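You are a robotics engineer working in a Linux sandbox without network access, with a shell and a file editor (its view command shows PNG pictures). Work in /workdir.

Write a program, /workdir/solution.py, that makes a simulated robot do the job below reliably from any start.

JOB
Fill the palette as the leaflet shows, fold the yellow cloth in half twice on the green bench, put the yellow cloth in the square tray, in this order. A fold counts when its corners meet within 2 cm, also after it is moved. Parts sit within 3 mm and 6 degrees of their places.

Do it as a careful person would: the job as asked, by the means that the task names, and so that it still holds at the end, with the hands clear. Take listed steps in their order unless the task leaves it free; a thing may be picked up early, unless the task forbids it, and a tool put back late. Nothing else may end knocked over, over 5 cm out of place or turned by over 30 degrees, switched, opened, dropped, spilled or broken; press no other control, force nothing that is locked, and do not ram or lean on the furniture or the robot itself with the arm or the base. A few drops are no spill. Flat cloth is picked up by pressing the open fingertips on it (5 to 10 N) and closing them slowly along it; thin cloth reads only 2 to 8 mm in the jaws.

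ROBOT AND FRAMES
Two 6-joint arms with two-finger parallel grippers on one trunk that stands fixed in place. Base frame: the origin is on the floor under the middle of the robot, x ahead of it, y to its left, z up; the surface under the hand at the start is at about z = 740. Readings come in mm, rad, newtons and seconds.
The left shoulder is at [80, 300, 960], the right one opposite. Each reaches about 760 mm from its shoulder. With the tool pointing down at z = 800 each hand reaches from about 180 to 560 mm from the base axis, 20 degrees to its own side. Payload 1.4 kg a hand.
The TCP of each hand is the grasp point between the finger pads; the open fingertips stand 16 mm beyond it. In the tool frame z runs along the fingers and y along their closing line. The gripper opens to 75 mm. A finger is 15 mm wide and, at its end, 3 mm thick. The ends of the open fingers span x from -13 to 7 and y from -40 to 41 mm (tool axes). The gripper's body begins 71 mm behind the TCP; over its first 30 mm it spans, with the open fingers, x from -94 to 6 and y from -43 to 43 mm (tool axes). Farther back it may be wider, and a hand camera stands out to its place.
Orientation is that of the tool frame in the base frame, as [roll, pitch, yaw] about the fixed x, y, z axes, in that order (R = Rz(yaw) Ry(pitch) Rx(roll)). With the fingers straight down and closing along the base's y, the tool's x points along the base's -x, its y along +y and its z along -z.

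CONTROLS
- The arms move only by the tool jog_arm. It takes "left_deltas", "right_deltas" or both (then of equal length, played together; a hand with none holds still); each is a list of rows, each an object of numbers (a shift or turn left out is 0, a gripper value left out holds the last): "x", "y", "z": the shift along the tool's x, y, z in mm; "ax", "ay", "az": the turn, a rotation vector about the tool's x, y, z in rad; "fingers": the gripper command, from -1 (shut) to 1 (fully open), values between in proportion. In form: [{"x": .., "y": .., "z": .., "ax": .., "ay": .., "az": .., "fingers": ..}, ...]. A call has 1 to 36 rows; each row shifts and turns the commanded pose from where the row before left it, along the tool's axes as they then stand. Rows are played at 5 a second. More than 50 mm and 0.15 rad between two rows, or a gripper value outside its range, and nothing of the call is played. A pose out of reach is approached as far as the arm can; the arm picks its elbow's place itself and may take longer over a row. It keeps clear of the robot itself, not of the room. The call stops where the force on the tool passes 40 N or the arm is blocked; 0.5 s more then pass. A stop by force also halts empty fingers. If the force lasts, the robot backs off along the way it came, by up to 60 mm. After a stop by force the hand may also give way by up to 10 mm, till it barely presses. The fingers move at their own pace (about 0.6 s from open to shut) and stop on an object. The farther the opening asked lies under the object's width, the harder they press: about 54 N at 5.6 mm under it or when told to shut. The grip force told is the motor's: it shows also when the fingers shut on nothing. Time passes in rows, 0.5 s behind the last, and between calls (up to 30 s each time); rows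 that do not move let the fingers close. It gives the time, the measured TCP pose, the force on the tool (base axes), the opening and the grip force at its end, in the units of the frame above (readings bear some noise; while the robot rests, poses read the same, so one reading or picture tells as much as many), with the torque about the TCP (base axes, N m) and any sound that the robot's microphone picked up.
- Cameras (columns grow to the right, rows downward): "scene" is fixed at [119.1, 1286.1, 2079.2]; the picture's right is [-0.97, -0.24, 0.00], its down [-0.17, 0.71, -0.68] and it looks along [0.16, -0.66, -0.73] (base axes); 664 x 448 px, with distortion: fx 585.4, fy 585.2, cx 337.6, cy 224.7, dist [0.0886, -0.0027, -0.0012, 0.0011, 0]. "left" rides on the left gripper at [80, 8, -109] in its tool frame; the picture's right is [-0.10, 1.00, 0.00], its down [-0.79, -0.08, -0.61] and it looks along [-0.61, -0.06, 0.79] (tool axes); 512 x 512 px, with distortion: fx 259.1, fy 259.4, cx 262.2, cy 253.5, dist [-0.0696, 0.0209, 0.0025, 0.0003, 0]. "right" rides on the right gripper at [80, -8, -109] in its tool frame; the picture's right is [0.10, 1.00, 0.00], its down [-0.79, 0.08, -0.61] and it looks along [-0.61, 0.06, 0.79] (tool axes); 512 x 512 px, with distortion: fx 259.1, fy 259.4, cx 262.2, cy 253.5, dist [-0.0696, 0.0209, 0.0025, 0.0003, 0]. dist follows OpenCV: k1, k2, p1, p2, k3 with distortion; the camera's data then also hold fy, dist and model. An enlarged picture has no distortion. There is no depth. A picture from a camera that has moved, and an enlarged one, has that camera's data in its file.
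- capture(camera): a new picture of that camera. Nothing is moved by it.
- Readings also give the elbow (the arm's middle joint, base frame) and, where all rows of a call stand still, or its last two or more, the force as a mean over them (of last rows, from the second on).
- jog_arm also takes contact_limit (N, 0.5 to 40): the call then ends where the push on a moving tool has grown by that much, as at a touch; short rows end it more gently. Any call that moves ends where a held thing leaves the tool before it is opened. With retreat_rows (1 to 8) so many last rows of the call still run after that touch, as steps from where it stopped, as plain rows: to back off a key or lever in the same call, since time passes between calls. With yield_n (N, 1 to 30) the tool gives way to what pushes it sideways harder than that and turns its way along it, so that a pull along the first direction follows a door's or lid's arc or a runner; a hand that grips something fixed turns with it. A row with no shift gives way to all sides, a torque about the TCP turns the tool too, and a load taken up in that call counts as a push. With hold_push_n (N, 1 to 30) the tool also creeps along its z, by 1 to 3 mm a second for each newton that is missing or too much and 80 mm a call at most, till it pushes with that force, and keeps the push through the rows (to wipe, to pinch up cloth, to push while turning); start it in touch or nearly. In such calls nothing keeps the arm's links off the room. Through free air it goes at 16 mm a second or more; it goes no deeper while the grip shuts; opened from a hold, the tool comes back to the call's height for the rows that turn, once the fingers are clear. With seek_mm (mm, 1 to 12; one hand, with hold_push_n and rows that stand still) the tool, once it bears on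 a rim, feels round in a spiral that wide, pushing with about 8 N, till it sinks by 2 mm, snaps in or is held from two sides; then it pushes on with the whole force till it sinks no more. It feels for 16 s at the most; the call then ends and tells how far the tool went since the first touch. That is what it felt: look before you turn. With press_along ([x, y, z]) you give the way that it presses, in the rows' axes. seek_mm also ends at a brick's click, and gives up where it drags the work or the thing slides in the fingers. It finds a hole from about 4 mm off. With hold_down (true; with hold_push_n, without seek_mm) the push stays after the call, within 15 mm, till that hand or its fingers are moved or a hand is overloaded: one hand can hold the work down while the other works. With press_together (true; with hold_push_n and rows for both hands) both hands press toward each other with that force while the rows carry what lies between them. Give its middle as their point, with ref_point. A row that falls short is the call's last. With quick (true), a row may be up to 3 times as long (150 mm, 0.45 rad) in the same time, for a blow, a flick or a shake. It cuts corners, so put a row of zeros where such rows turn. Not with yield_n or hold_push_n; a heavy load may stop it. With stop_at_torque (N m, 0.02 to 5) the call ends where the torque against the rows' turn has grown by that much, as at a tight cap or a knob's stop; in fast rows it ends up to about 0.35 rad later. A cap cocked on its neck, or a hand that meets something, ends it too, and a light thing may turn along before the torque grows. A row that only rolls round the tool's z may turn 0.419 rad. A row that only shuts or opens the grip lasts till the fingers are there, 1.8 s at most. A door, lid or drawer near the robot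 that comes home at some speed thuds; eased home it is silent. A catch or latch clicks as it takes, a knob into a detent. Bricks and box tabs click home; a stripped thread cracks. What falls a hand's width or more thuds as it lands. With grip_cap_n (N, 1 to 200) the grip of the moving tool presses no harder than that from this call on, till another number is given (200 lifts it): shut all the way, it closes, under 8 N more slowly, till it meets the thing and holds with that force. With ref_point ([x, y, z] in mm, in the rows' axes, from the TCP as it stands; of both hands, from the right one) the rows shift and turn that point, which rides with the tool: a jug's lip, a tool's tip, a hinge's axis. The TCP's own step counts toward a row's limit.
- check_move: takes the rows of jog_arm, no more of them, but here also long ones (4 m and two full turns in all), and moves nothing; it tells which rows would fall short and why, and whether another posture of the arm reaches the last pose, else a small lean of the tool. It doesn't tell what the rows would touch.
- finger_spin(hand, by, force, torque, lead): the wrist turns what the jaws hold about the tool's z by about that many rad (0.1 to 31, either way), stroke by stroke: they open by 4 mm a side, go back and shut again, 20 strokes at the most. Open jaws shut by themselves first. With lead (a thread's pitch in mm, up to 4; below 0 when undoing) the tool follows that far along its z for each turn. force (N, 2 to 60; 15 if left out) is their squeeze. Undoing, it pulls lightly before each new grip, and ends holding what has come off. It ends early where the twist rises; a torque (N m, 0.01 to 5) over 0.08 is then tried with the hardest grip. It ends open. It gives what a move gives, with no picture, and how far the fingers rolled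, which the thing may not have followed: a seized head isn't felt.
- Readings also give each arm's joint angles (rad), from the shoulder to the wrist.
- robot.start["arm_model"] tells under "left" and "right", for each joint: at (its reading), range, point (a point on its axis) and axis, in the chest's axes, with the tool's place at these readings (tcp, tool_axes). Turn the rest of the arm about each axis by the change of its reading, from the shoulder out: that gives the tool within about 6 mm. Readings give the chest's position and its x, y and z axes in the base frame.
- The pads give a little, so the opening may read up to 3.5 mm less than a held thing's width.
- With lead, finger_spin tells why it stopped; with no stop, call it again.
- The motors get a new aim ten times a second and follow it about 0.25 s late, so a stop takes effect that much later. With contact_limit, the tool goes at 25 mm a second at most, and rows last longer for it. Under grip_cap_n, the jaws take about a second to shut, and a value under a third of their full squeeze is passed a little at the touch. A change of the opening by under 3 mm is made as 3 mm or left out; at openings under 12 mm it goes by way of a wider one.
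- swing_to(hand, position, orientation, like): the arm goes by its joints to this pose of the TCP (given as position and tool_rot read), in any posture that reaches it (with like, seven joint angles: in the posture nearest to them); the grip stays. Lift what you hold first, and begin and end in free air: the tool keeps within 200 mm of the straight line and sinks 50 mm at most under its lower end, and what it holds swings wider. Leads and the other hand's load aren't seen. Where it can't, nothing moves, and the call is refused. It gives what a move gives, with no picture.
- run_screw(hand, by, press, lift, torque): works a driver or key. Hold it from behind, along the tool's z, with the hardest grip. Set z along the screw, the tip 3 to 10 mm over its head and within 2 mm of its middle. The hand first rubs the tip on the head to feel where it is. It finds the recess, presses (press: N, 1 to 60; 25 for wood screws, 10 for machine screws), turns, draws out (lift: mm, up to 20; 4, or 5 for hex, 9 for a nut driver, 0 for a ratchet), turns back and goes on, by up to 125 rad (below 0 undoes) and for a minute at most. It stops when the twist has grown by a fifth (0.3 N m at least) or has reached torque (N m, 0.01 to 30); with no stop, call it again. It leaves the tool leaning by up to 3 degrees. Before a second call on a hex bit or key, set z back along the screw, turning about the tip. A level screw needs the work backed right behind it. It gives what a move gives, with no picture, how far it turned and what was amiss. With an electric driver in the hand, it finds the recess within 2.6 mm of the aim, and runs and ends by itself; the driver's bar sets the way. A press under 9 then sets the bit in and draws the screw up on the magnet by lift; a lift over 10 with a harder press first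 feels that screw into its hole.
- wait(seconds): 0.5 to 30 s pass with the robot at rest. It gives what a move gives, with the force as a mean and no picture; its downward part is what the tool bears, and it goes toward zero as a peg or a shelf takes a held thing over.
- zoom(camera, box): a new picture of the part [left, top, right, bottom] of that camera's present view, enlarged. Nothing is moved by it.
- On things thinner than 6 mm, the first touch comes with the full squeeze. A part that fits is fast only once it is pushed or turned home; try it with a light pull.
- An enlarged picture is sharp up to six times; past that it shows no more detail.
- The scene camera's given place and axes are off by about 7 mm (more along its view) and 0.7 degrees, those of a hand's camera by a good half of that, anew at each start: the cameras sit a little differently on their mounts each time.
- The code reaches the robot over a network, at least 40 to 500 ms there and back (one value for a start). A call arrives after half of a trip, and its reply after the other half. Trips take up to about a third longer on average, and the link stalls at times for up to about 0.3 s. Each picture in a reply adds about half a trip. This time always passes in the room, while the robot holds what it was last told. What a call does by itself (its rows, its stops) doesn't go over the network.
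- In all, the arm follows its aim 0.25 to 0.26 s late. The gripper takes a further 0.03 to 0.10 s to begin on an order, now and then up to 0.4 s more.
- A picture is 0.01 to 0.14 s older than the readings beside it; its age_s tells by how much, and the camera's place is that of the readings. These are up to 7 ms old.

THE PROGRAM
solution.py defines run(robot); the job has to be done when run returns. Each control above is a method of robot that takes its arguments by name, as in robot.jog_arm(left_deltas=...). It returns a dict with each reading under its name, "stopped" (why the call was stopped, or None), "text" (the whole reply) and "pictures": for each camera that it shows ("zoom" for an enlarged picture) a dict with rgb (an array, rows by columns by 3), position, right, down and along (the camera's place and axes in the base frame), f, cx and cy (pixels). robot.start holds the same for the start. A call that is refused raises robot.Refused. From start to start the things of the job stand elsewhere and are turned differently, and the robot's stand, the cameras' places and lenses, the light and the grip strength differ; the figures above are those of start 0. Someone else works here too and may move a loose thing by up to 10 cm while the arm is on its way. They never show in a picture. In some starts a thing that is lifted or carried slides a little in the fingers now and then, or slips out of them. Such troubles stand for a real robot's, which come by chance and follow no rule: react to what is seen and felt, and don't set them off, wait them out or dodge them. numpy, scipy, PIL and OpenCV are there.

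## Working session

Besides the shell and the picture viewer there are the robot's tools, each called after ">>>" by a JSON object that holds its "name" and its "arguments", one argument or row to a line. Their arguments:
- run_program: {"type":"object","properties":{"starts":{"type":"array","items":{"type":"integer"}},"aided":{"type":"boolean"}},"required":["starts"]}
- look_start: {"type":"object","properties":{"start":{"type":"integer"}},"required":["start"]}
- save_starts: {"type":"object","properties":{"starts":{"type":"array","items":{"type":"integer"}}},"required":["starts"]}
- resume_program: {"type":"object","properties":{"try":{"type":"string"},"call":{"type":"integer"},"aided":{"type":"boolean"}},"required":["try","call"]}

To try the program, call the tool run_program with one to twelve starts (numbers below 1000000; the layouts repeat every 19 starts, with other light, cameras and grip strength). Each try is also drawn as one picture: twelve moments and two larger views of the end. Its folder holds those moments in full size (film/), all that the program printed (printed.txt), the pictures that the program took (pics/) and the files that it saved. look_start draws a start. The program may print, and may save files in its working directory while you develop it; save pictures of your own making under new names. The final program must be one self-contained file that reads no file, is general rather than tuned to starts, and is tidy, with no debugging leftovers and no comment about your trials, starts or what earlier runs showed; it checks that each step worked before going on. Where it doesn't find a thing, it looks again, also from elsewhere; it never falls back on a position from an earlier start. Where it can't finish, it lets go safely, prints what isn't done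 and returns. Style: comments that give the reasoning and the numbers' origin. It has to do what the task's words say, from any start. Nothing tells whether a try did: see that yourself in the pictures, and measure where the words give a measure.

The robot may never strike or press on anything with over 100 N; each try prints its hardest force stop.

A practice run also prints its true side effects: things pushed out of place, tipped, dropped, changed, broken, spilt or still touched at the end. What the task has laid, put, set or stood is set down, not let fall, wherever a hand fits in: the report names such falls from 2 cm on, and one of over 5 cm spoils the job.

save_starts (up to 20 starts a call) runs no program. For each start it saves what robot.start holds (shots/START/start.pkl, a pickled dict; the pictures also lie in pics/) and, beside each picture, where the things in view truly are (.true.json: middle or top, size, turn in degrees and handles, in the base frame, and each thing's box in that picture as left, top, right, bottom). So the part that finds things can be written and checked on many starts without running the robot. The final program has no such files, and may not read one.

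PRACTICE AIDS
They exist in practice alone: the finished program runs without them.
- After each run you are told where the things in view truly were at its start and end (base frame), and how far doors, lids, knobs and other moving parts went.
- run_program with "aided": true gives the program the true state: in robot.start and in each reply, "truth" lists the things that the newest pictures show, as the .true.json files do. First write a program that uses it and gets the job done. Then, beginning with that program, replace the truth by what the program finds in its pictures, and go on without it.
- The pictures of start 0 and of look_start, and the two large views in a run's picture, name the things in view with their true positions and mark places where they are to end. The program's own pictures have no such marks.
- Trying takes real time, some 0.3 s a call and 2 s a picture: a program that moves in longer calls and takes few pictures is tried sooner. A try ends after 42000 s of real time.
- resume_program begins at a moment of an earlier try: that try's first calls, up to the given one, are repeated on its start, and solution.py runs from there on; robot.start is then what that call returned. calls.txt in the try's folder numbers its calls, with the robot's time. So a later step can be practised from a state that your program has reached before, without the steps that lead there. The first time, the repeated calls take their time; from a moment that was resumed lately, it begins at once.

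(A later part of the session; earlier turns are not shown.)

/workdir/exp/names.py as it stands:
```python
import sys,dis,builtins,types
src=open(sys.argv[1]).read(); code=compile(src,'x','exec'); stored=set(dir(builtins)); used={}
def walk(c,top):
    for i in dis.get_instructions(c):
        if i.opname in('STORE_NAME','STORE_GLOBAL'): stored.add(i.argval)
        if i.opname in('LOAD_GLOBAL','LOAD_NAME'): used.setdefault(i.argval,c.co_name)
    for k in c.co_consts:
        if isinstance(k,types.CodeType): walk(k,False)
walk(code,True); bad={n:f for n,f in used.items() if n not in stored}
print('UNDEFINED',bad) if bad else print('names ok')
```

View /workdir/v/a.png

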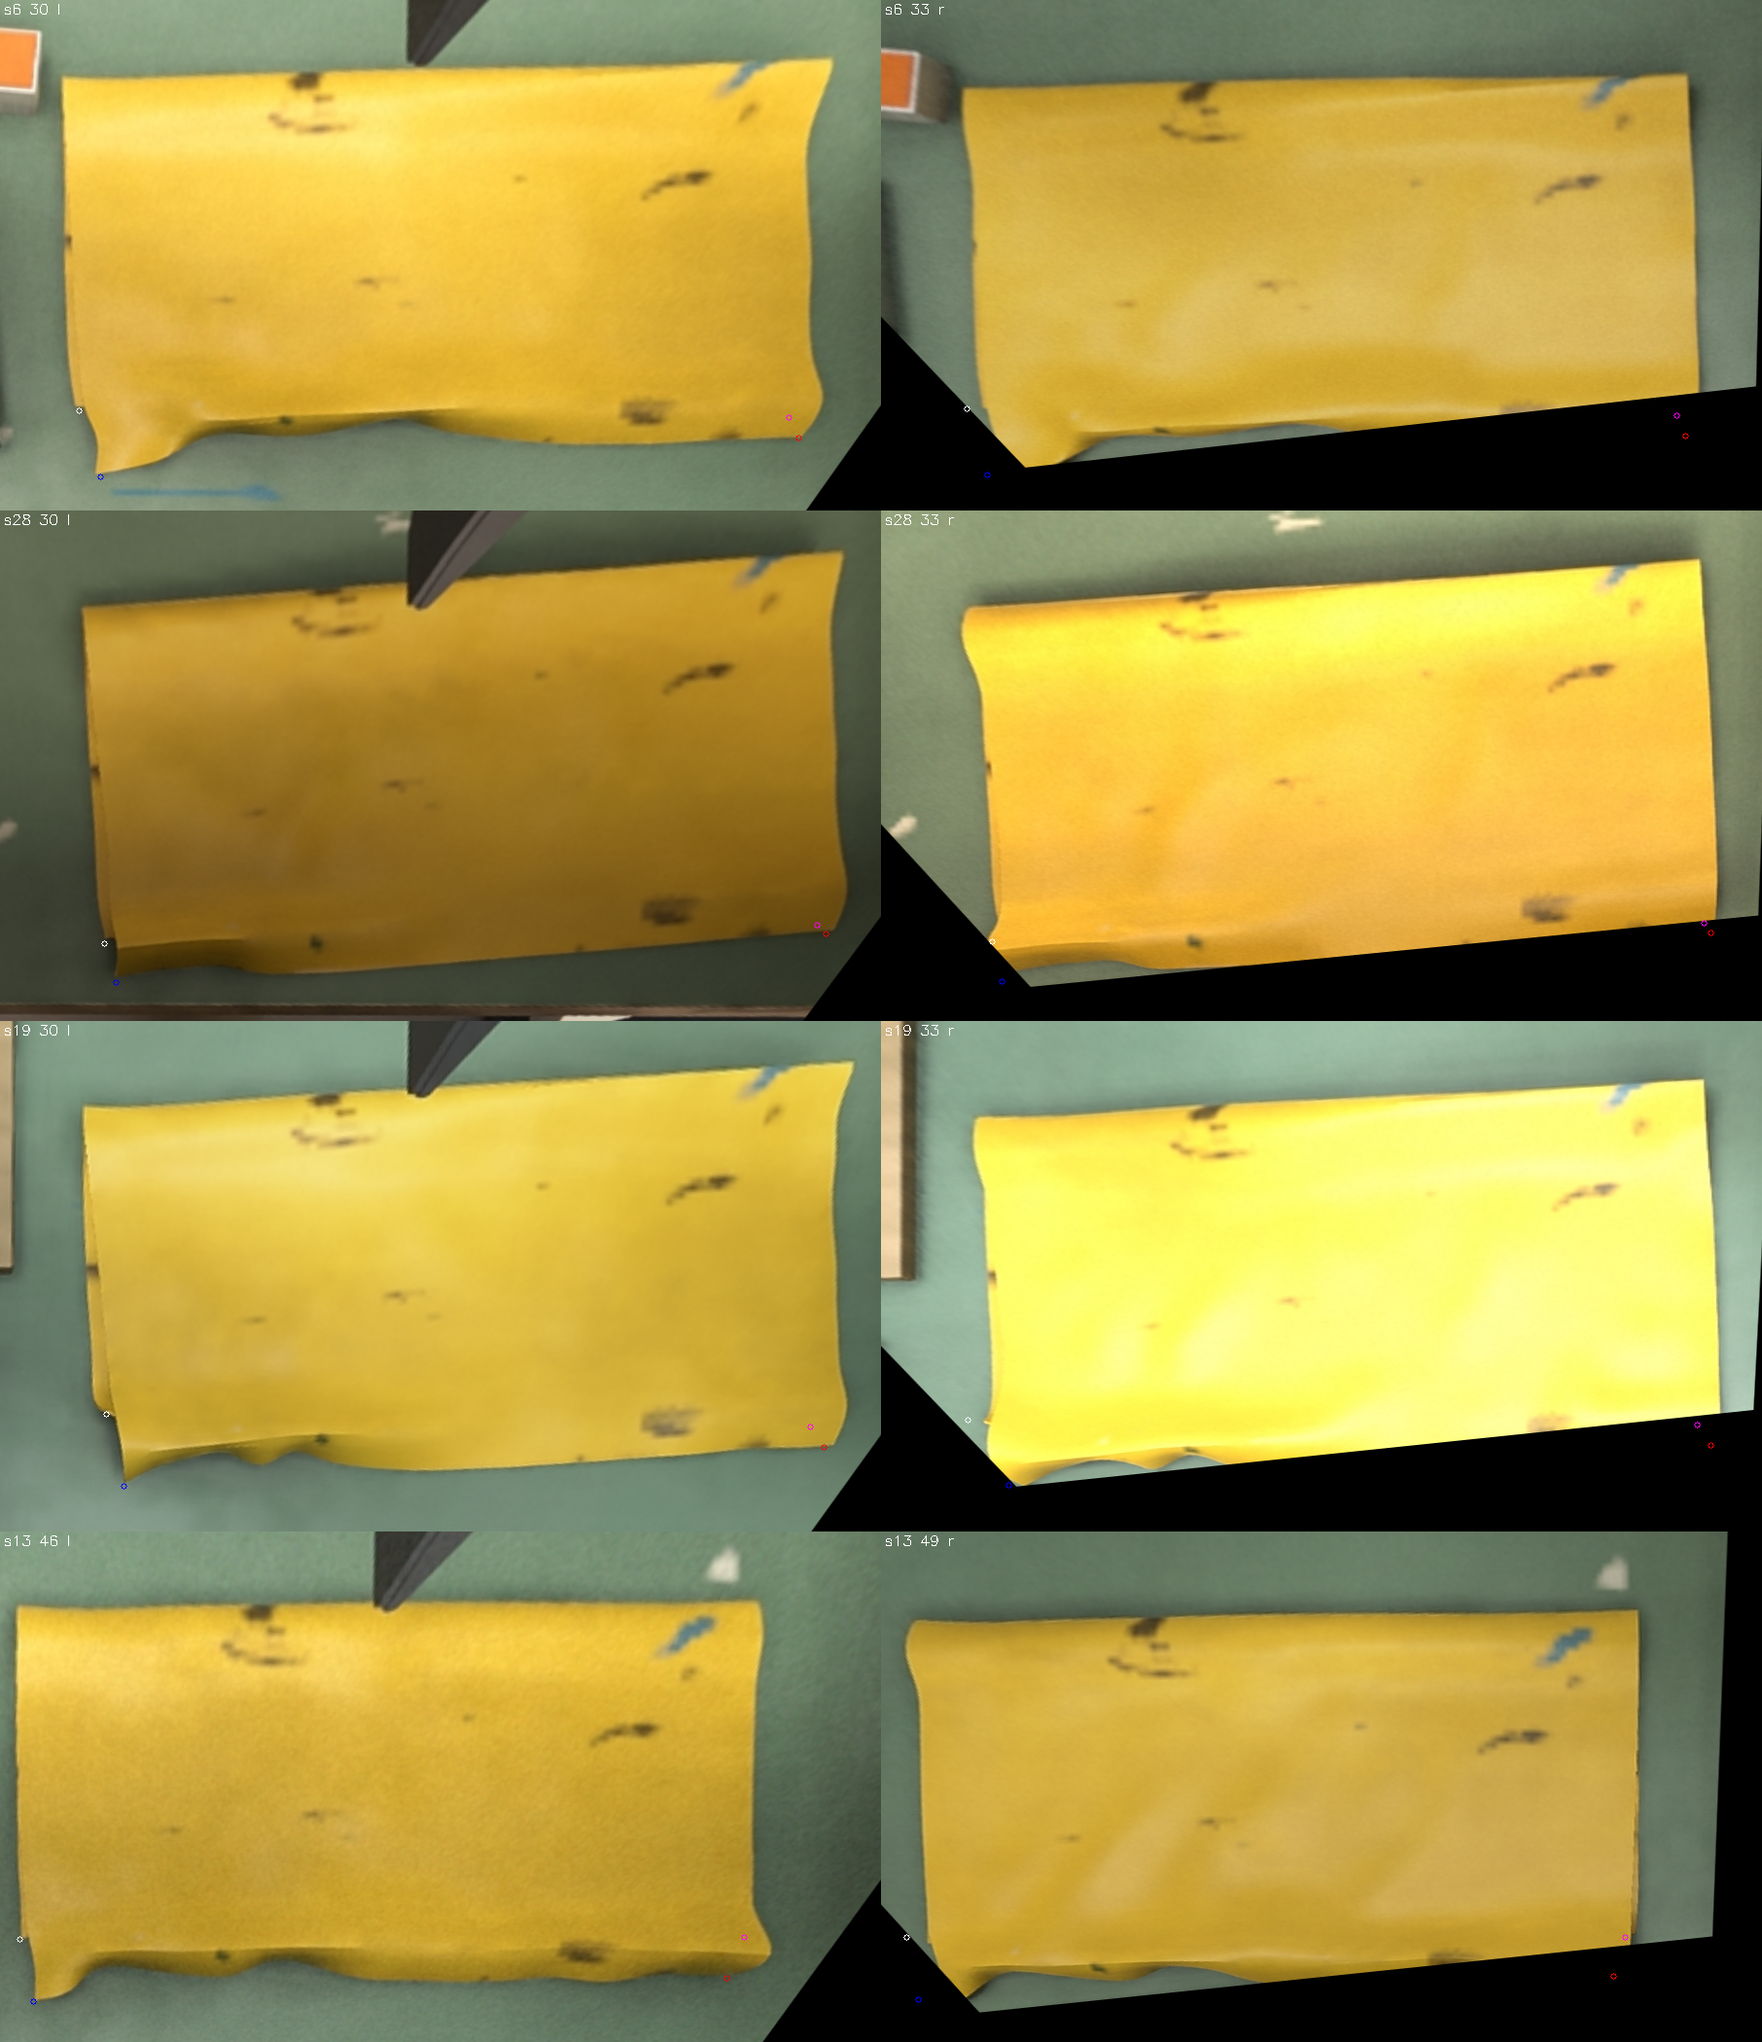

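```bash
cd /workdir; wc -l src/*.py exp/e20.py exp/dev.py exp/cl.py; cat mk.sh
```

```text
   355 src/10_base.py
   163 src/20_view.py
   246 src/30_calib.py
   219 src/35_bench.py
   225 src/40_pans.py
   317 src/45_fill.py
    49 src/50_tray.py
   188 src/60_clothsee.py
   431 src/70_fold.py
    75 exp/e20.py
    79 exp/dev.py
    28 exp/cl.py
  2375 total
#!/bin/sh
# dev build: sources + dev helpers + experiment
cd /workdir; cat src/[1-8]*.py exp/dev.py exp/cl.py "$@" > solution.py; python3 exp/names.py solution.py
```

```bash
cd /workdir; cat src/70_fold.py
```

```text
# ------------------------------------------------------------------ spreading and folding the cloth

PRESS = 7.0   # N, within the 5 to 10 that flat cloth needs
BEYOND = 6.0  # the outer finger stands on the bench this far beyond the cloth, and ploughs its rim into the jaws
ASIDE = 25.0  # an edge is held this far from its corner
FLAP = 30.0   # so much cloth goes into the jaws, and lies ahead of them once it has unrolled
LAYER = 1.0   # the cloth's thickness under a finger
ONE_LAYER = 2.85  # a loop of one layer reads 1.6 to 2.8 mm in the jaws
PARTINGS = np.array([level(angle) for angle in np.pi / 2 + 0.15 * np.arange(-8, 9)])
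# More lean toward the other hand, and lean away from the robot.
EASINGS = sorted(((lean, out) for lean in np.arange(-5, 8) / 10 for out in np.arange(10) / 10), key=lambda easing: abs(easing[0]) + easing[1])


def extents(arm, T):
    """How far a hand, its wrist and its shoulder reach toward the other arm's side, for each of the PARTINGS."""
    wrist = apply(arm.read_of(T), -WRIST_TO_TCP)
    along = arm.side * np.vstack([apply(T, hand_points(42)), wrist, arm.base]) @ PARTINGS.T
    along[-2:] -= 75  # with a gap of 35 mm, the wrists stay 10 mm farther apart than the robot demands
    return -along.min(0)


class Hold:
    """Where the fingertips are to stand at an end of the cloth, and along which heading the jaws close there."""

    def __init__(self, end, turn):
        """At a flat corner they plough the edge that leaves its diagonal at `turn`; anything else they take from both sides."""
        self.end, self.lean = end, 0.0
        if end.flat:
            self.opening, self.aside, self.across = 36.0, ASIDE, heading(end.inward) - turn
            self.tips = end.point + level(heading(end.inward) + turn) * ASIDE + level(self.across) * (self.opening / 2 - BEYOND)
        else:
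            self.opening, self.aside, self.across = 44.0, 13.0, heading(end.inward) + np.pi / 2
            self.tips = end.point + end.inward * self.aside

    def moved_by(self, view):
        """How far from its place a picture from close by shows the end; None if it isn't there."""
        end = self.end
        last = outermost(view, end.point + UP * end.height, -end.inward, 32)
        if last is not None and not end.flat:
            places = yellow_near(view, last, 36) - last
            aside = places[places @ end.inward < 17] @ level(self.across)
            last = last + level(self.across) * (aside.min() + aside.max()) / 2
            self.opening = np.clip(np.ptp(aside) + 14, 34, 56)
        return None if last is None else at_height(last - end.point, 0)


class Folder:
    """Spreads the cloth between palette and tray, folds it twice and lays it in the tray."""

    def __init__(self, rig, palette):
        self.rig, self.palette = rig, palette
        self.bench = self.tray = self.tray_home = self.cloth = None
        self.place = None  # the middle of the spread cloth
        self.hem = None    # the x of the folded cloth's near edge
        self.line = None   # the y midway between the hands that hold it
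        self.holds = {}
        self.used = []     # places where the jaws have just let go of the cloth

    # ---- making room

    def make_room(self):
        """Chooses where the cloth is to lie, and slides the tray to the right of that place."""
        for _ in range(3):
            bench = self.bench = survey(self.rig, self.palette)
            self.tray = find_tray(bench.views)
            self.tray_home = self.tray if self.tray_home is None else self.tray_home
            points = bench.grid.points(BENCH)
            self.hem = max(bench.near + 35, 285)  # nearer than that, a hand's camera meets the robot
            x, y = points[..., 0], points[..., 1]
            off_tray = np.abs(apply(inverse(self.tray), points)[..., :2]).max(2) > TRAY_HALF + 25
            board = ndimage.binary_opening(bench.wood & off_tray & (bench.to_cloth > 12), iterations=4)
            left_end = y[(bench.palette | board) & (x > 240) & (x < self.hem + SIDE) & (y > 0)].min(initial=400)
            # The tray's middle stays 50 mm from the bench's end, which pictures show up to 15 mm too far out.
            last, apart = bench.right_end + 65, TRAY_HALF + 75 + SIDE / 2
            middle = min(left_end - SIDE / 2 - 10, np.clip(last + apart, 30, 50))
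            # Where the leaflet stands close, the open cloth has to lie nearer than the folded one.
            far = bench.far[abs(y[:, 0] - middle) < SIDE / 2].min()
            self.place = np.array([np.clip(far - SIDE - 10, max(bench.near + 35, 245), self.hem) + SIDE / 2, middle, BENCH])
            goal = pose([self.hem + 86, max(last, min(middle - apart, self.tray[1, 3])), TRAY_FLOOR])
            note('room', self.place, 'tray', self.tray[:3, 3], round(heading(self.tray[:3, 0]), 2), 'goal', goal[:3, 3], 'true', TRUTH['square tray']['centre'], 'end', round(bench.right_end))
            if norm(goal[:3, 3] - self.tray[:3, 3]) < 20 and abs(heading(self.tray[:3, 0])) < 0.12:
                return
            slide_tray(self.rig, bench, self.tray, goal)
        raise Disturbed("the tray doesn't make way")

    # ---- taking hold

    def ways_to(self, arm, hold):
        """The poses, each with its cost, in which the fingers come down on a hold beside the palette and the tray."""
        ways = []
        for turn in (0, 0.2, -0.2) if hold.end.flat else (0, 0.3, -0.3, 0.6, -0.6, 0.9, -0.9):
            for cost, T in stances(self.bench, arm, hold.tips, hold.across + turn):
                fingers = apply(T, finger_points(hold.opening))
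                on_palette = within(*apply(inverse(self.palette), fingers).T[:2], np.add(PALETTE_HALF, 3))
                on_wall = abs(np.abs(apply(inverse(self.tray), fingers)[:, :2]).max(1) - TRAY_HALF + 3) < 8
                if not (on_palette | on_wall).any():
                    ways.append((cost + 0.9 * abs(turn), T))
        return ways

    def grips_for(self, holds):
        """The cheapest stances ({arm: pose}) for two holds ({arm: Hold}) that leave a gap between the hands, or None."""
        costs, poses = [], []
        for arm, hold in holds.items():
            # Each hand has to face the other's hold, or the edge between them twists.
            line = unit(holds[self.rig.other(arm)].tips - hold.tips)
            ways = [(cost, T) for cost, T in self.ways_to(arm, hold) if level(yaw_of(T)) @ line > -0.2]
            costs.append([cost for cost, _ in ways])
            poses.append([T for _, T in ways])
        if not all(poses):
            return None
        reach = [np.array([extents(arm, T) for T in each]) for arm, each in zip(holds, poses)]
        cost = np.add.outer(*costs)
        cost[(reach[0][:, None] + reach[1][None]).min(2) > -35] = np.inf
        best = np.unravel_index(cost.argmin(), cost.shape)
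        return {arm: each[index] for arm, each, index in zip(holds, poses, best)} if cost[best] < np.inf else None

    def pairs(self):
        """Pairs of ends, the likeliest neighbouring corners first: (holds, 1 if the cloth lies on the robot's side of them, else -1)."""
        cloth, pairs = self.cloth, []
        ends = cloth.ends()
        for left, right in ((a, b) for a in ends for b in ends if a.point[1] > b.point[1] + 60):
            line = right.point - left.point
            beyond = np.mean((cloth.points - left.point) @ np.cross(UP, line) > 0)
            # Neighbours are at most a side apart, and have most of the cloth on one side of their line.
            cost = 3.5 * max(0, min(beyond, 1 - beyond) - 0.2) + 4 * (norm(line) > SIDE + 25) - norm(line) / 180
            cost += 1.2 * max(0, abs(heading(line) + np.pi / 2) - 0.4)
            # A pleat or twist that was held only falls out when the cloth hangs from its other ends.
            cost += sum(0.9 * any(norm(end.point - point) < 70 for point in self.used) - end.merit for end in (left, right))
            way = 1 if beyond < 0.5 else -1
            pairs.append((cost, {self.rig.left: Hold(left, way * np.pi / 4), self.rig.right: Hold(right, -way * np.pi / 4)}, way))
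        return [pair[1:] for pair in sorted(pairs, key=lambda pair: pair[0])]

    def catch(self, arm, T, hold):
        """Pinches an end of the cloth, after a close look at it, till the jaws hold it."""
        rig = self.rig
        for attempt in range(3):
            rig.move(arm, above(arm, BENCH + 40, T), opening=hold.opening)
            moved = hold.moved_by(rig.look(arm, hold.end.point, 140))
            note('  sight', arm.name, hold.end.flat, hold.end.point, moved, 'true', min(own() - hold.end.point, key=norm), 'log', len(LOG) - 1)
            if moved is None:
                self.used.append(hold.end.point)
                raise Disturbed("the cloth isn't where it was")
            T, hold.end.point = eased(arm, shifted(T, moved)), hold.end.point + moved
            pinch(rig, arm, T, hold.opening, PRESS)
            slid, w0 = tips_of(arm.pose) - tips_of(T), arm.width
            rig.play({arm: [above(arm, BENCH + 22, arm.pose)]}, step=10)
            note('  pinch', arm.name, 'slid', slid, 'w', w0, arm.width, 'lean', round(np.arccos(-T[2, 2]), 2), 'yaw', round(yaw_of(T) / DEG), 'held', min(apply(inverse(arm.pose), own()), key=norm))
            if arm.width > 1.2:
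                hold.lean = np.arcsin(T[:3, 2] @ level(yaw_of(T)))
                self.holds[arm] = hold
                return
            rig.fingers([arm], 30, 2)
            rig.move(arm, above(arm, BENCH + 40, arm.pose), step=15)
            T, hold.opening = shifted(T, (level(hold.across) if hold.end.flat else hold.end.inward) * 3), hold.opening + 6
        raise Disturbed("the jaws don't catch the cloth")

    def take(self, grips, holds):
        """Brings the hands in from their own sides, and takes both holds, the doubtful one first."""
        wide = {arm: arm.within_reach(shifted(T, [0, arm.side * 50, 110])) for arm, T in grips.items()}
        self.rig.move_both({arm: [above(arm), wide[arm], above(arm, BENCH + 70, T)] for arm, T in grips.items()}, opening=40)
        self.holds = {}
        for arm in sorted(grips, key=lambda arm: holds[arm].end.flat):
            self.catch(arm, grips[arm], holds[arm])

    def let_go(self, arms, opening=30):
        self.rig.fingers(arms, opening, 2)
        self.rig.move_both({arm: [above(arm, tips_of(arm.pose)[2] + 45, arm.pose)] for arm in arms}, step=20)

    def put_down(self):
        """After a mishap: lowers what the hands still hold onto the middle of the bench, and lets go of it."""
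        rig = self.rig
        holding = [arm for arm in rig.arms if arm.opening == 0 and arm.width > 0.3 and tips_of(arm.pose)[2] > BENCH + 60]
        if holding:
            half = np.clip(self.span() / 2, 90, 120) if len(holding) == 2 else 0
            if len(holding) == 1:
                idle = rig.other(holding[0])
                rig.move(idle, above(idle), parked(idle), opening=40)
            rig.play({arm: [leaning(arm, self.place + [x, arm.side * half, up], -arm.side * (np.pi / 2 if half else 0), 0.03)
                            for x, up in ((-100, 240), (60, 25))] for arm in holding}, step=30)
        self.let_go(rig.arms)

    def span(self):
        return norm(tips_of(self.rig.left.pose) - tips_of(self.rig.right.pose))

    def holding(self, arm, tips, along=0.0):
        """A hand's pose with the cloth between it and the other one; the held edge is square to the heading `along`."""
        for more, out in EASINGS:
            T = on_tips(tips, rot_y(-out) @ hand_down(along - arm.side * np.pi / 2, max(self.holds[arm].lean, 0.1) + more))
            if self.bench.allows(arm, T, BENCH + 38, 0.05, 0) and extents(arm, T)[len(PARTINGS) // 2] + arm.side * self.line < -17:
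                return T
        raise Disturbed("the cloth's place is out of reach")

    def carry(self, half, *stations, step=25, **options):
        """Both hands go through stations (x, height over the bench), `half` to each side of the line."""
        self.rig.move_both({arm: [self.holding(arm, np.array([x, self.line + arm.side * half, BENCH + up])) for x, up in stations]
                            for arm in self.rig.arms}, step=step, loaded=True, **options)
        if min(arm.width for arm in self.rig.arms) < 0.3:
            raise Disturbed("the cloth slipped out of a hand")

    def hang(self, x):
        """Lifts the cloth clear of the bench and draws its held edge out; gives half the distance between the hands."""
        rig, holds = self.rig, self.holds.values()
        self.line = self.place[1] - sum(arm.side * hold.aside for arm, hold in self.holds.items()) / 2
        # Between two flat corners the edge's length is known, and it needn't be pulled taut.
        slack = SIDE - norm(np.subtract(*[hold.end.point for hold in holds]))
        most = (self.span() + max(0, slack)) / 2 + 2 if all(hold.end.flat for hold in holds) else SIDE / 2
        half = most if slack < 20 and most < SIDE / 2 else max(80, self.span() / 2 - 8)
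        middle = np.mean([tips_of(arm.pose) for arm in rig.arms], axis=0)
        rig.move_both({arm: [above(arm, BENCH + 70, arm.pose)] for arm in rig.arms}, step=25)
        self.carry(half, (np.clip(middle[0], 330, 430), 190), (x, SIDE + 5), step=35)
        # The joints give about 1.5 mm a newton, so hands that stay 5 mm behind pull with some 3 N.
        while half - self.span() / 2 < 5.5 and half < most:
            half = min(half + 13, most)
            self.carry(half, (x, SIDE + 5))
        report('  hang'); note('  half', round(self.span() / 2), round(most))
        return min(half, self.span() / 2 + 1)

    # ---- spreading

    def swing(self, half, hem, way, *stations):
        """Swings the hanging cloth down away from the robot (way 1) or toward it, so that it trails out flat behind x = hem."""
        self.carry(half, (hem - way * 30, 310), step=35)
        self.rig.wait(0.5)
        # A hem that touches down steeply or slowly may roll under.
        self.carry(half, *[(hem + way * along, up) for along, up in ((60, 275), *stations)], step=45, quick=True)

    def lay_out(self, half, way):
        """Lays all of the hanging cloth down, and lets go; a far hem is kept within easy reach."""
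        hem = self.place[0] - SIDE / 2 if way > 0 else min(self.place[0] + SIDE / 2, 565)
        self.swing(half, hem, way, (190, 150), (250, 65))
        self.carry(half, (hem + way * 280, 30), step=30)
        report('  laid')
        self.used = [tips_of(arm.pose) for arm in self.rig.arms]
        self.let_go(self.rig.arms)

    # ---- the first fold

    def near_edge(self):
        """The holds for the first fold, if the cloth lies open with two neighbouring corners toward the robot; else None."""
        frame = self.cloth.frame()
        left, right = (self.cloth.corner_near(point, 45) for point in (frame[3], frame[0]))
        if self.cloth.area < 0.72 * SIDE ** 2 or not (left and right):
            return None
        line = right.point - left.point
        if max(left.doubt, right.doubt) > 3 or not -20 < norm(line) - SIDE < 20:
            return None
        return {arm: Hold(End(corner.point, level(heading(line) + turn), 1, True, corner.height), -arm.side * np.pi / 4)
                for arm, corner, turn in zip(self.rig.arms, (left, right), (np.pi / 4, 3 * np.pi / 4))}

    def sight_hem(self, guesses, reach):
        """Each hand's picture of the hem's corner on its side, with that corner; None if one isn't there."""
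        seen = {}
        for arm, guess in guesses.items():
            view = self.rig.look(arm, guess, 170)
            seen[arm] = view, outermost(view, guess, unit([-1, arm.side, 0]), reach)
        return None if any(corner is None for _, corner in seen.values()) else seen

    def over_hem(self, corners, half, *stations, step=20):
        """Both hands go through stations (distance behind the line of the hem's corners, height over the bench)."""
        left, right = self.rig.arms
        along = heading(corners[left] - corners[right]) - np.pi / 2
        middle = at_height(corners[left] + corners[right], 2 * BENCH) / 2
        paths = {arm: [self.holding(arm, middle + rot_z(along) @ [behind, arm.side * half, up], along) for behind, up in stations] for arm in (left, right)}
        self.rig.move_both(paths, step=step)
        return {arm: path[-1] for arm, path in paths.items()}

    def lay_hem(self, half):
        """Lays the lower half of the hanging cloth away from the robot, and comes back over it; gives the hem's corners or None."""
        arms, hem = self.rig.arms, self.hem
        self.swing(half, hem, 1, (160, 155))
        self.carry(half, (hem + 215, 100), (hem + 185, 112), (hem + 148, 110), step=24)
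        report('  back')
        first = self.sight_hem({arm: np.array([hem + 5, self.place[1] + arm.side * SIDE / 2, BENCH]) for arm in arms}, 60)
        if first is None:
            note('  no hem'); return None
        corners = {arm: corner for arm, (_, corner) in first.items()}
        line = corners[arms[0]] - corners[arms[1]]
        if abs(norm(line) - SIDE) > 18 or abs(line[0]) > 55:
            note('  bad hem', line); return None
        # Cloth doesn't slide on cloth, so the fold has to roll to its place while the upper half is still in the air.
        self.over_hem(corners, half, (95, 100), DEV_TAUT)
        second = self.sight_hem(corners, 32)
        if second is None:
            note('  no hem 2'); return None
        corners = {arm: crossing([first[arm], second[arm]])[0] for arm in arms}
        report('  near'); DEV_HEM(corners)
        return corners if max(corner[2] for corner in corners.values()) < BENCH + 28 else None

    def fold_once(self, half):
        """Lays the lower half of the hanging cloth on the bench and the upper half onto it; tells whether it could."""
        rig = self.rig
        for _ in range(3):
            corners = self.lay_hem(half)
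            if corners:
                break
            self.carry(half, (self.hem + 140, 200), (self.hem + 20, SIDE + 20), step=35)
            rig.wait(1.0)
        else:
            return False
        # Let go at this height, the edge unrolls before it lands; lower, its rim would stick and leave a ridge.
        rig.settle(self.over_hem(corners, half, (FLAP + DEV_H / 8 - 4, DEV_H), step=14), 2.5, 1)
        report('  over'); note('   tips', [tips_of(arm.pose) for arm in rig.arms]); rig.look(rig.right, corners[rig.right], 170)
        self.let_go(rig.arms, DEV_W)
        return True

    # ---- the second fold, and the tray

    def sideways(self, arm, tips, way, pitch=0.0, lean=0.0):
        """A hand's pose with the jaws closing along `way`, and pitched toward it; more, or leant outward, where the reach needs it."""
        for more, out in EASINGS:
            T = pitched(on_tips(tips, hand_down(heading(way) - np.pi / 2, lean + out)), way, pitch + arm.side * more)
            if more >= 0 and self.bench.allows(arm, T, BENCH + 30, 0.05, 24):
                return T
        raise Disturbed("a point is out of reach")

    def ploughing(self, arm, rim, way, opening, lean):
        """The level stance from which a hand ploughs a rim, leant outward as far as the whole stroke needs."""
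        for out, turn in sorted(((out, turn) for out in np.arange(15) / 20 for turn in np.arange(6) * -0.15), key=lambda each: each[0] - 1.5 * each[1]):
            closing = level(heading(way) + turn)
            T = on_tips(rim + closing * (opening / 2 - BEYOND + 6 * turn), hand_down(heading(closing) - np.pi / 2, lean + out))
            # Under the push, the hand may give some millimetres toward the robot.
            stroke = [pitched(shifted(T, closing * go + [give, 0, up]), -closing, tilt)
                      for give in (-5, 1) for go, up, tilt in ((-3, -5, 0.05), (-3, 12, 0.05), (opening / 4, 0, 0.17))]
            if all(self.bench.allows(arm, each, BENCH + 25, 0.04, opening) for each in stroke):
                return T
        raise Disturbed("the cloth's rim is out of reach")

    def plough(self, arm, corner, along, way, opening, layers, least, lean=0.0):
        """Takes all layers at the cloth's right edge, `along` it from a corner; `way` points into the cloth. Gives the corner as it lay."""
        rig = self.rig
        for _ in range(3):
            T = self.ploughing(arm, corner + along, way, opening, lean)
            rig.move(arm, above(arm, BENCH + 45, T), opening=opening)
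            view = rig.look(arm, corner + along, 200); c0 = corner
            if norm(along) > 0:
                corner = outermost(view, corner, -unit(way + unit(along)), 45)
            rim = None if corner is None else outermost(view, corner + along, -way, 40, 8)
            if rim is None:
                raise Disturbed("the cloth isn't where it was")
            corner = at_height(corner, BENCH)
            rim = corner + along + way * ((rim - corner - along) @ way)
            note('  rim', arm.name, 'corner', corner, corner - c0, 'rim', rim, 'log', len(LOG) - 1); before = own()
            T = self.ploughing(arm, rim, way, opening, lean)
            pinch(rig, arm, T, opening, PRESS + 2, level(yaw_of(T) + np.pi / 2), LAYER * layers)
            note('  PLOUGH', opening, 'slid', tips_of(arm.pose) - tips_of(T), 'w', arm.width, 'lean', round(np.arccos(-T[2, 2]), 2), round(yaw_of(T), 2), (own() - before).astype(int).tolist(), 'held', apply(inverse(arm.pose), own()).astype(int).tolist())
            if arm.width > least:
                return corner
            self.let_go([arm])
            opening += 6
        raise Disturbed("the jaws don't catch the cloth")

    def fold_again(self):
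        """Turns the right half of the doubled cloth over onto the left half, like a page."""
        rig, frame = self.rig, self.cloth.frame()
        left, right = rig.arms
        way = unit(frame[2] + frame[3] - frame[0] - frame[1])
        far = np.cross(way, UP)
        lower = self.cloth.corner_near(frame[3], 30)
        lower = frame[3] + UP * 6 if lower is None else lower.point + UP * np.clip(lower.height, 0, 20)
        waiting = self.sideways(right, frame[1] - way * 130 + UP * 110, way, 0, -0.3)
        rig.move_both({left: [above(left), self.sideways(left, frame[0] + way * 60 + far * 30 + UP * 110, way)],
                       right: [above(right), waiting]}, opening=40)
        starts = {}
        for arm in (left, right)[::DEV_ORDER]:
            if arm is left:
                corner = self.plough(left, frame[0], far * DEV_ALONG, way, DEV_BITE, 2, 1.5)
            else:
                self.plough(right, frame[1], -far * 22, way, 38, 2, 1.5, -0.3)
            starts[arm] = at_height(tips_of(arm.pose), BENCH)
            # Pitched, the first hand makes room for the second one.
            pitch = 0.85 if arm is left else -0.85 if len(starts) == 1 else -0.1
            lifted = self.sideways(arm, starts[arm] + way * 8 + UP * (30 if arm is left else 26), way, pitch, 0 if arm is left else -0.3)
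            rig.move(arm, above(arm, BENCH + 14, arm.pose), lifted, step=15)
            report('  lifted')
        # The ploughs draw the strip along by as much as the hand came to meet it.
        lower = lower + way * ((starts[left] - lower) @ way + SIDE - DEV_BITE + BEYOND + 3)
        note('   pred', lower)

        def over(short, up):
            """The hands' poses `short` of where the cloth in their jaws would end on the lower corners."""
            poses = {}
            for arm, start in starts.items():
                flap = np.clip(SIDE - (lower - start) @ way, 20, 50)
                end = at_height(lower, BENCH) - way * flap + far * ((start - corner) @ far)
                share = 1 - short / (SIDE - 2 * FLAP)
                turns = (0.85 + 0.1 * share, 0.0) if arm is left else (-0.3 - 0.1 * share, 0.3 * share - 0.2)
                poses[arm] = self.sideways(arm, start + share * (end - start) + UP * up, way, *turns)
            return poses

        def go(*stations, step=22):
            rig.move_both({arm: [over(*station)[arm] for station in stations] for arm in rig.arms}, step=step)
            if min(left.width, right.width) < 1:
                raise Disturbed("the cloth slipped out of a hand")

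        # The fold rolls only one way, so the page stays some 12 mm slack till the lower corners have been seen.
        go((215, 62)); report('  up'); rig.look(left, corner, 220)
        go((170, 95), (120, 105), (75, 100), (48, 80), (36, 60))
        seen = outermost(rig.look(left, lower, 220), lower, unit(way - far), 50)
        report('  close'); note('   lower', lower, 'seen', seen, 'log', len(LOG) - 1)
        lower = lower if seen is None else seen
        note('   flap', [round(SIDE - (lower - start) @ way) for start in (starts[left], starts[right])])
        last = (DEV_SHORT, DEV_H2)
        go((DEV_SHORT + 10, 44), last, step=12)
        rig.settle(over(*last), 2.5, 1)
        report('  over'); note('   tips', [tips_of(arm.pose) for arm in rig.arms]); rig.look(left, lower, 200)
        # The left hand draws back along its fingers, which unrolls the loop that it held.
        rig.fingers([right], 24, 2)
        rig.move(right, shifted(right.pose, UP * 8 - right.pose[:3, 2] * 40), step=12)
        rig.fingers([left], DEV_W2, 2); report('  open')
        rig.move(left, shifted(left.pose, way * 45 + UP * 10), step=10)
        report('  free')
        rig.move_both({arm: [above(arm, BENCH + 100, shifted(arm.pose, way * arm.side * 30))] for arm in starts})
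        return lower

    def put_in_tray(self):
        """Takes the folded cloth by its last fold, where no corner is, and draws it over the tray's wall."""
        rig, arm, frame = self.rig, self.rig.right, self.cloth.frame()
        way, across = unit(frame[2] + frame[3] - frame[0] - frame[1]), self.tray[:3, 1]
        rig.move_both({rig.left: [above(rig.left), parked(rig.left)], arm: [above(arm), self.sideways(arm, (frame[0] + frame[1]) / 2 + UP * 110, way)]})
        self.plough(arm, (frame[0] + frame[1]) / 2, np.zeros(3), way, 46, 4, 5.6)
        start = at_height(tips_of(arm.pose), BENCH)
        rig.move(arm, self.sideways(arm, start - way * 10 + UP * 35, way), step=15)
        report('  lifted'); scene_at(rig, start, 380)
        stations = [(TRAY_HALF + 40, 50), (TRAY_HALF - 20, 55), (-35, 45), (-58, 15)]
        rig.move(arm, *[self.sideways(arm, self.tray[:3, 3] + across * along + UP * up, across) for along, up in stations[:2]], step=22)
        report('  wall')
        rig.move(arm, *[self.sideways(arm, self.tray[:3, 3] + across * along + UP * up, across) for along, up in stations[2:]], step=16)
        report('  laid'); note('   tips', tips_of(arm.pose), 'tray', self.tray[:3, 3], TRUTH['square tray']['centre'], 'w', arm.width)
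        self.let_go([arm], 26)
```

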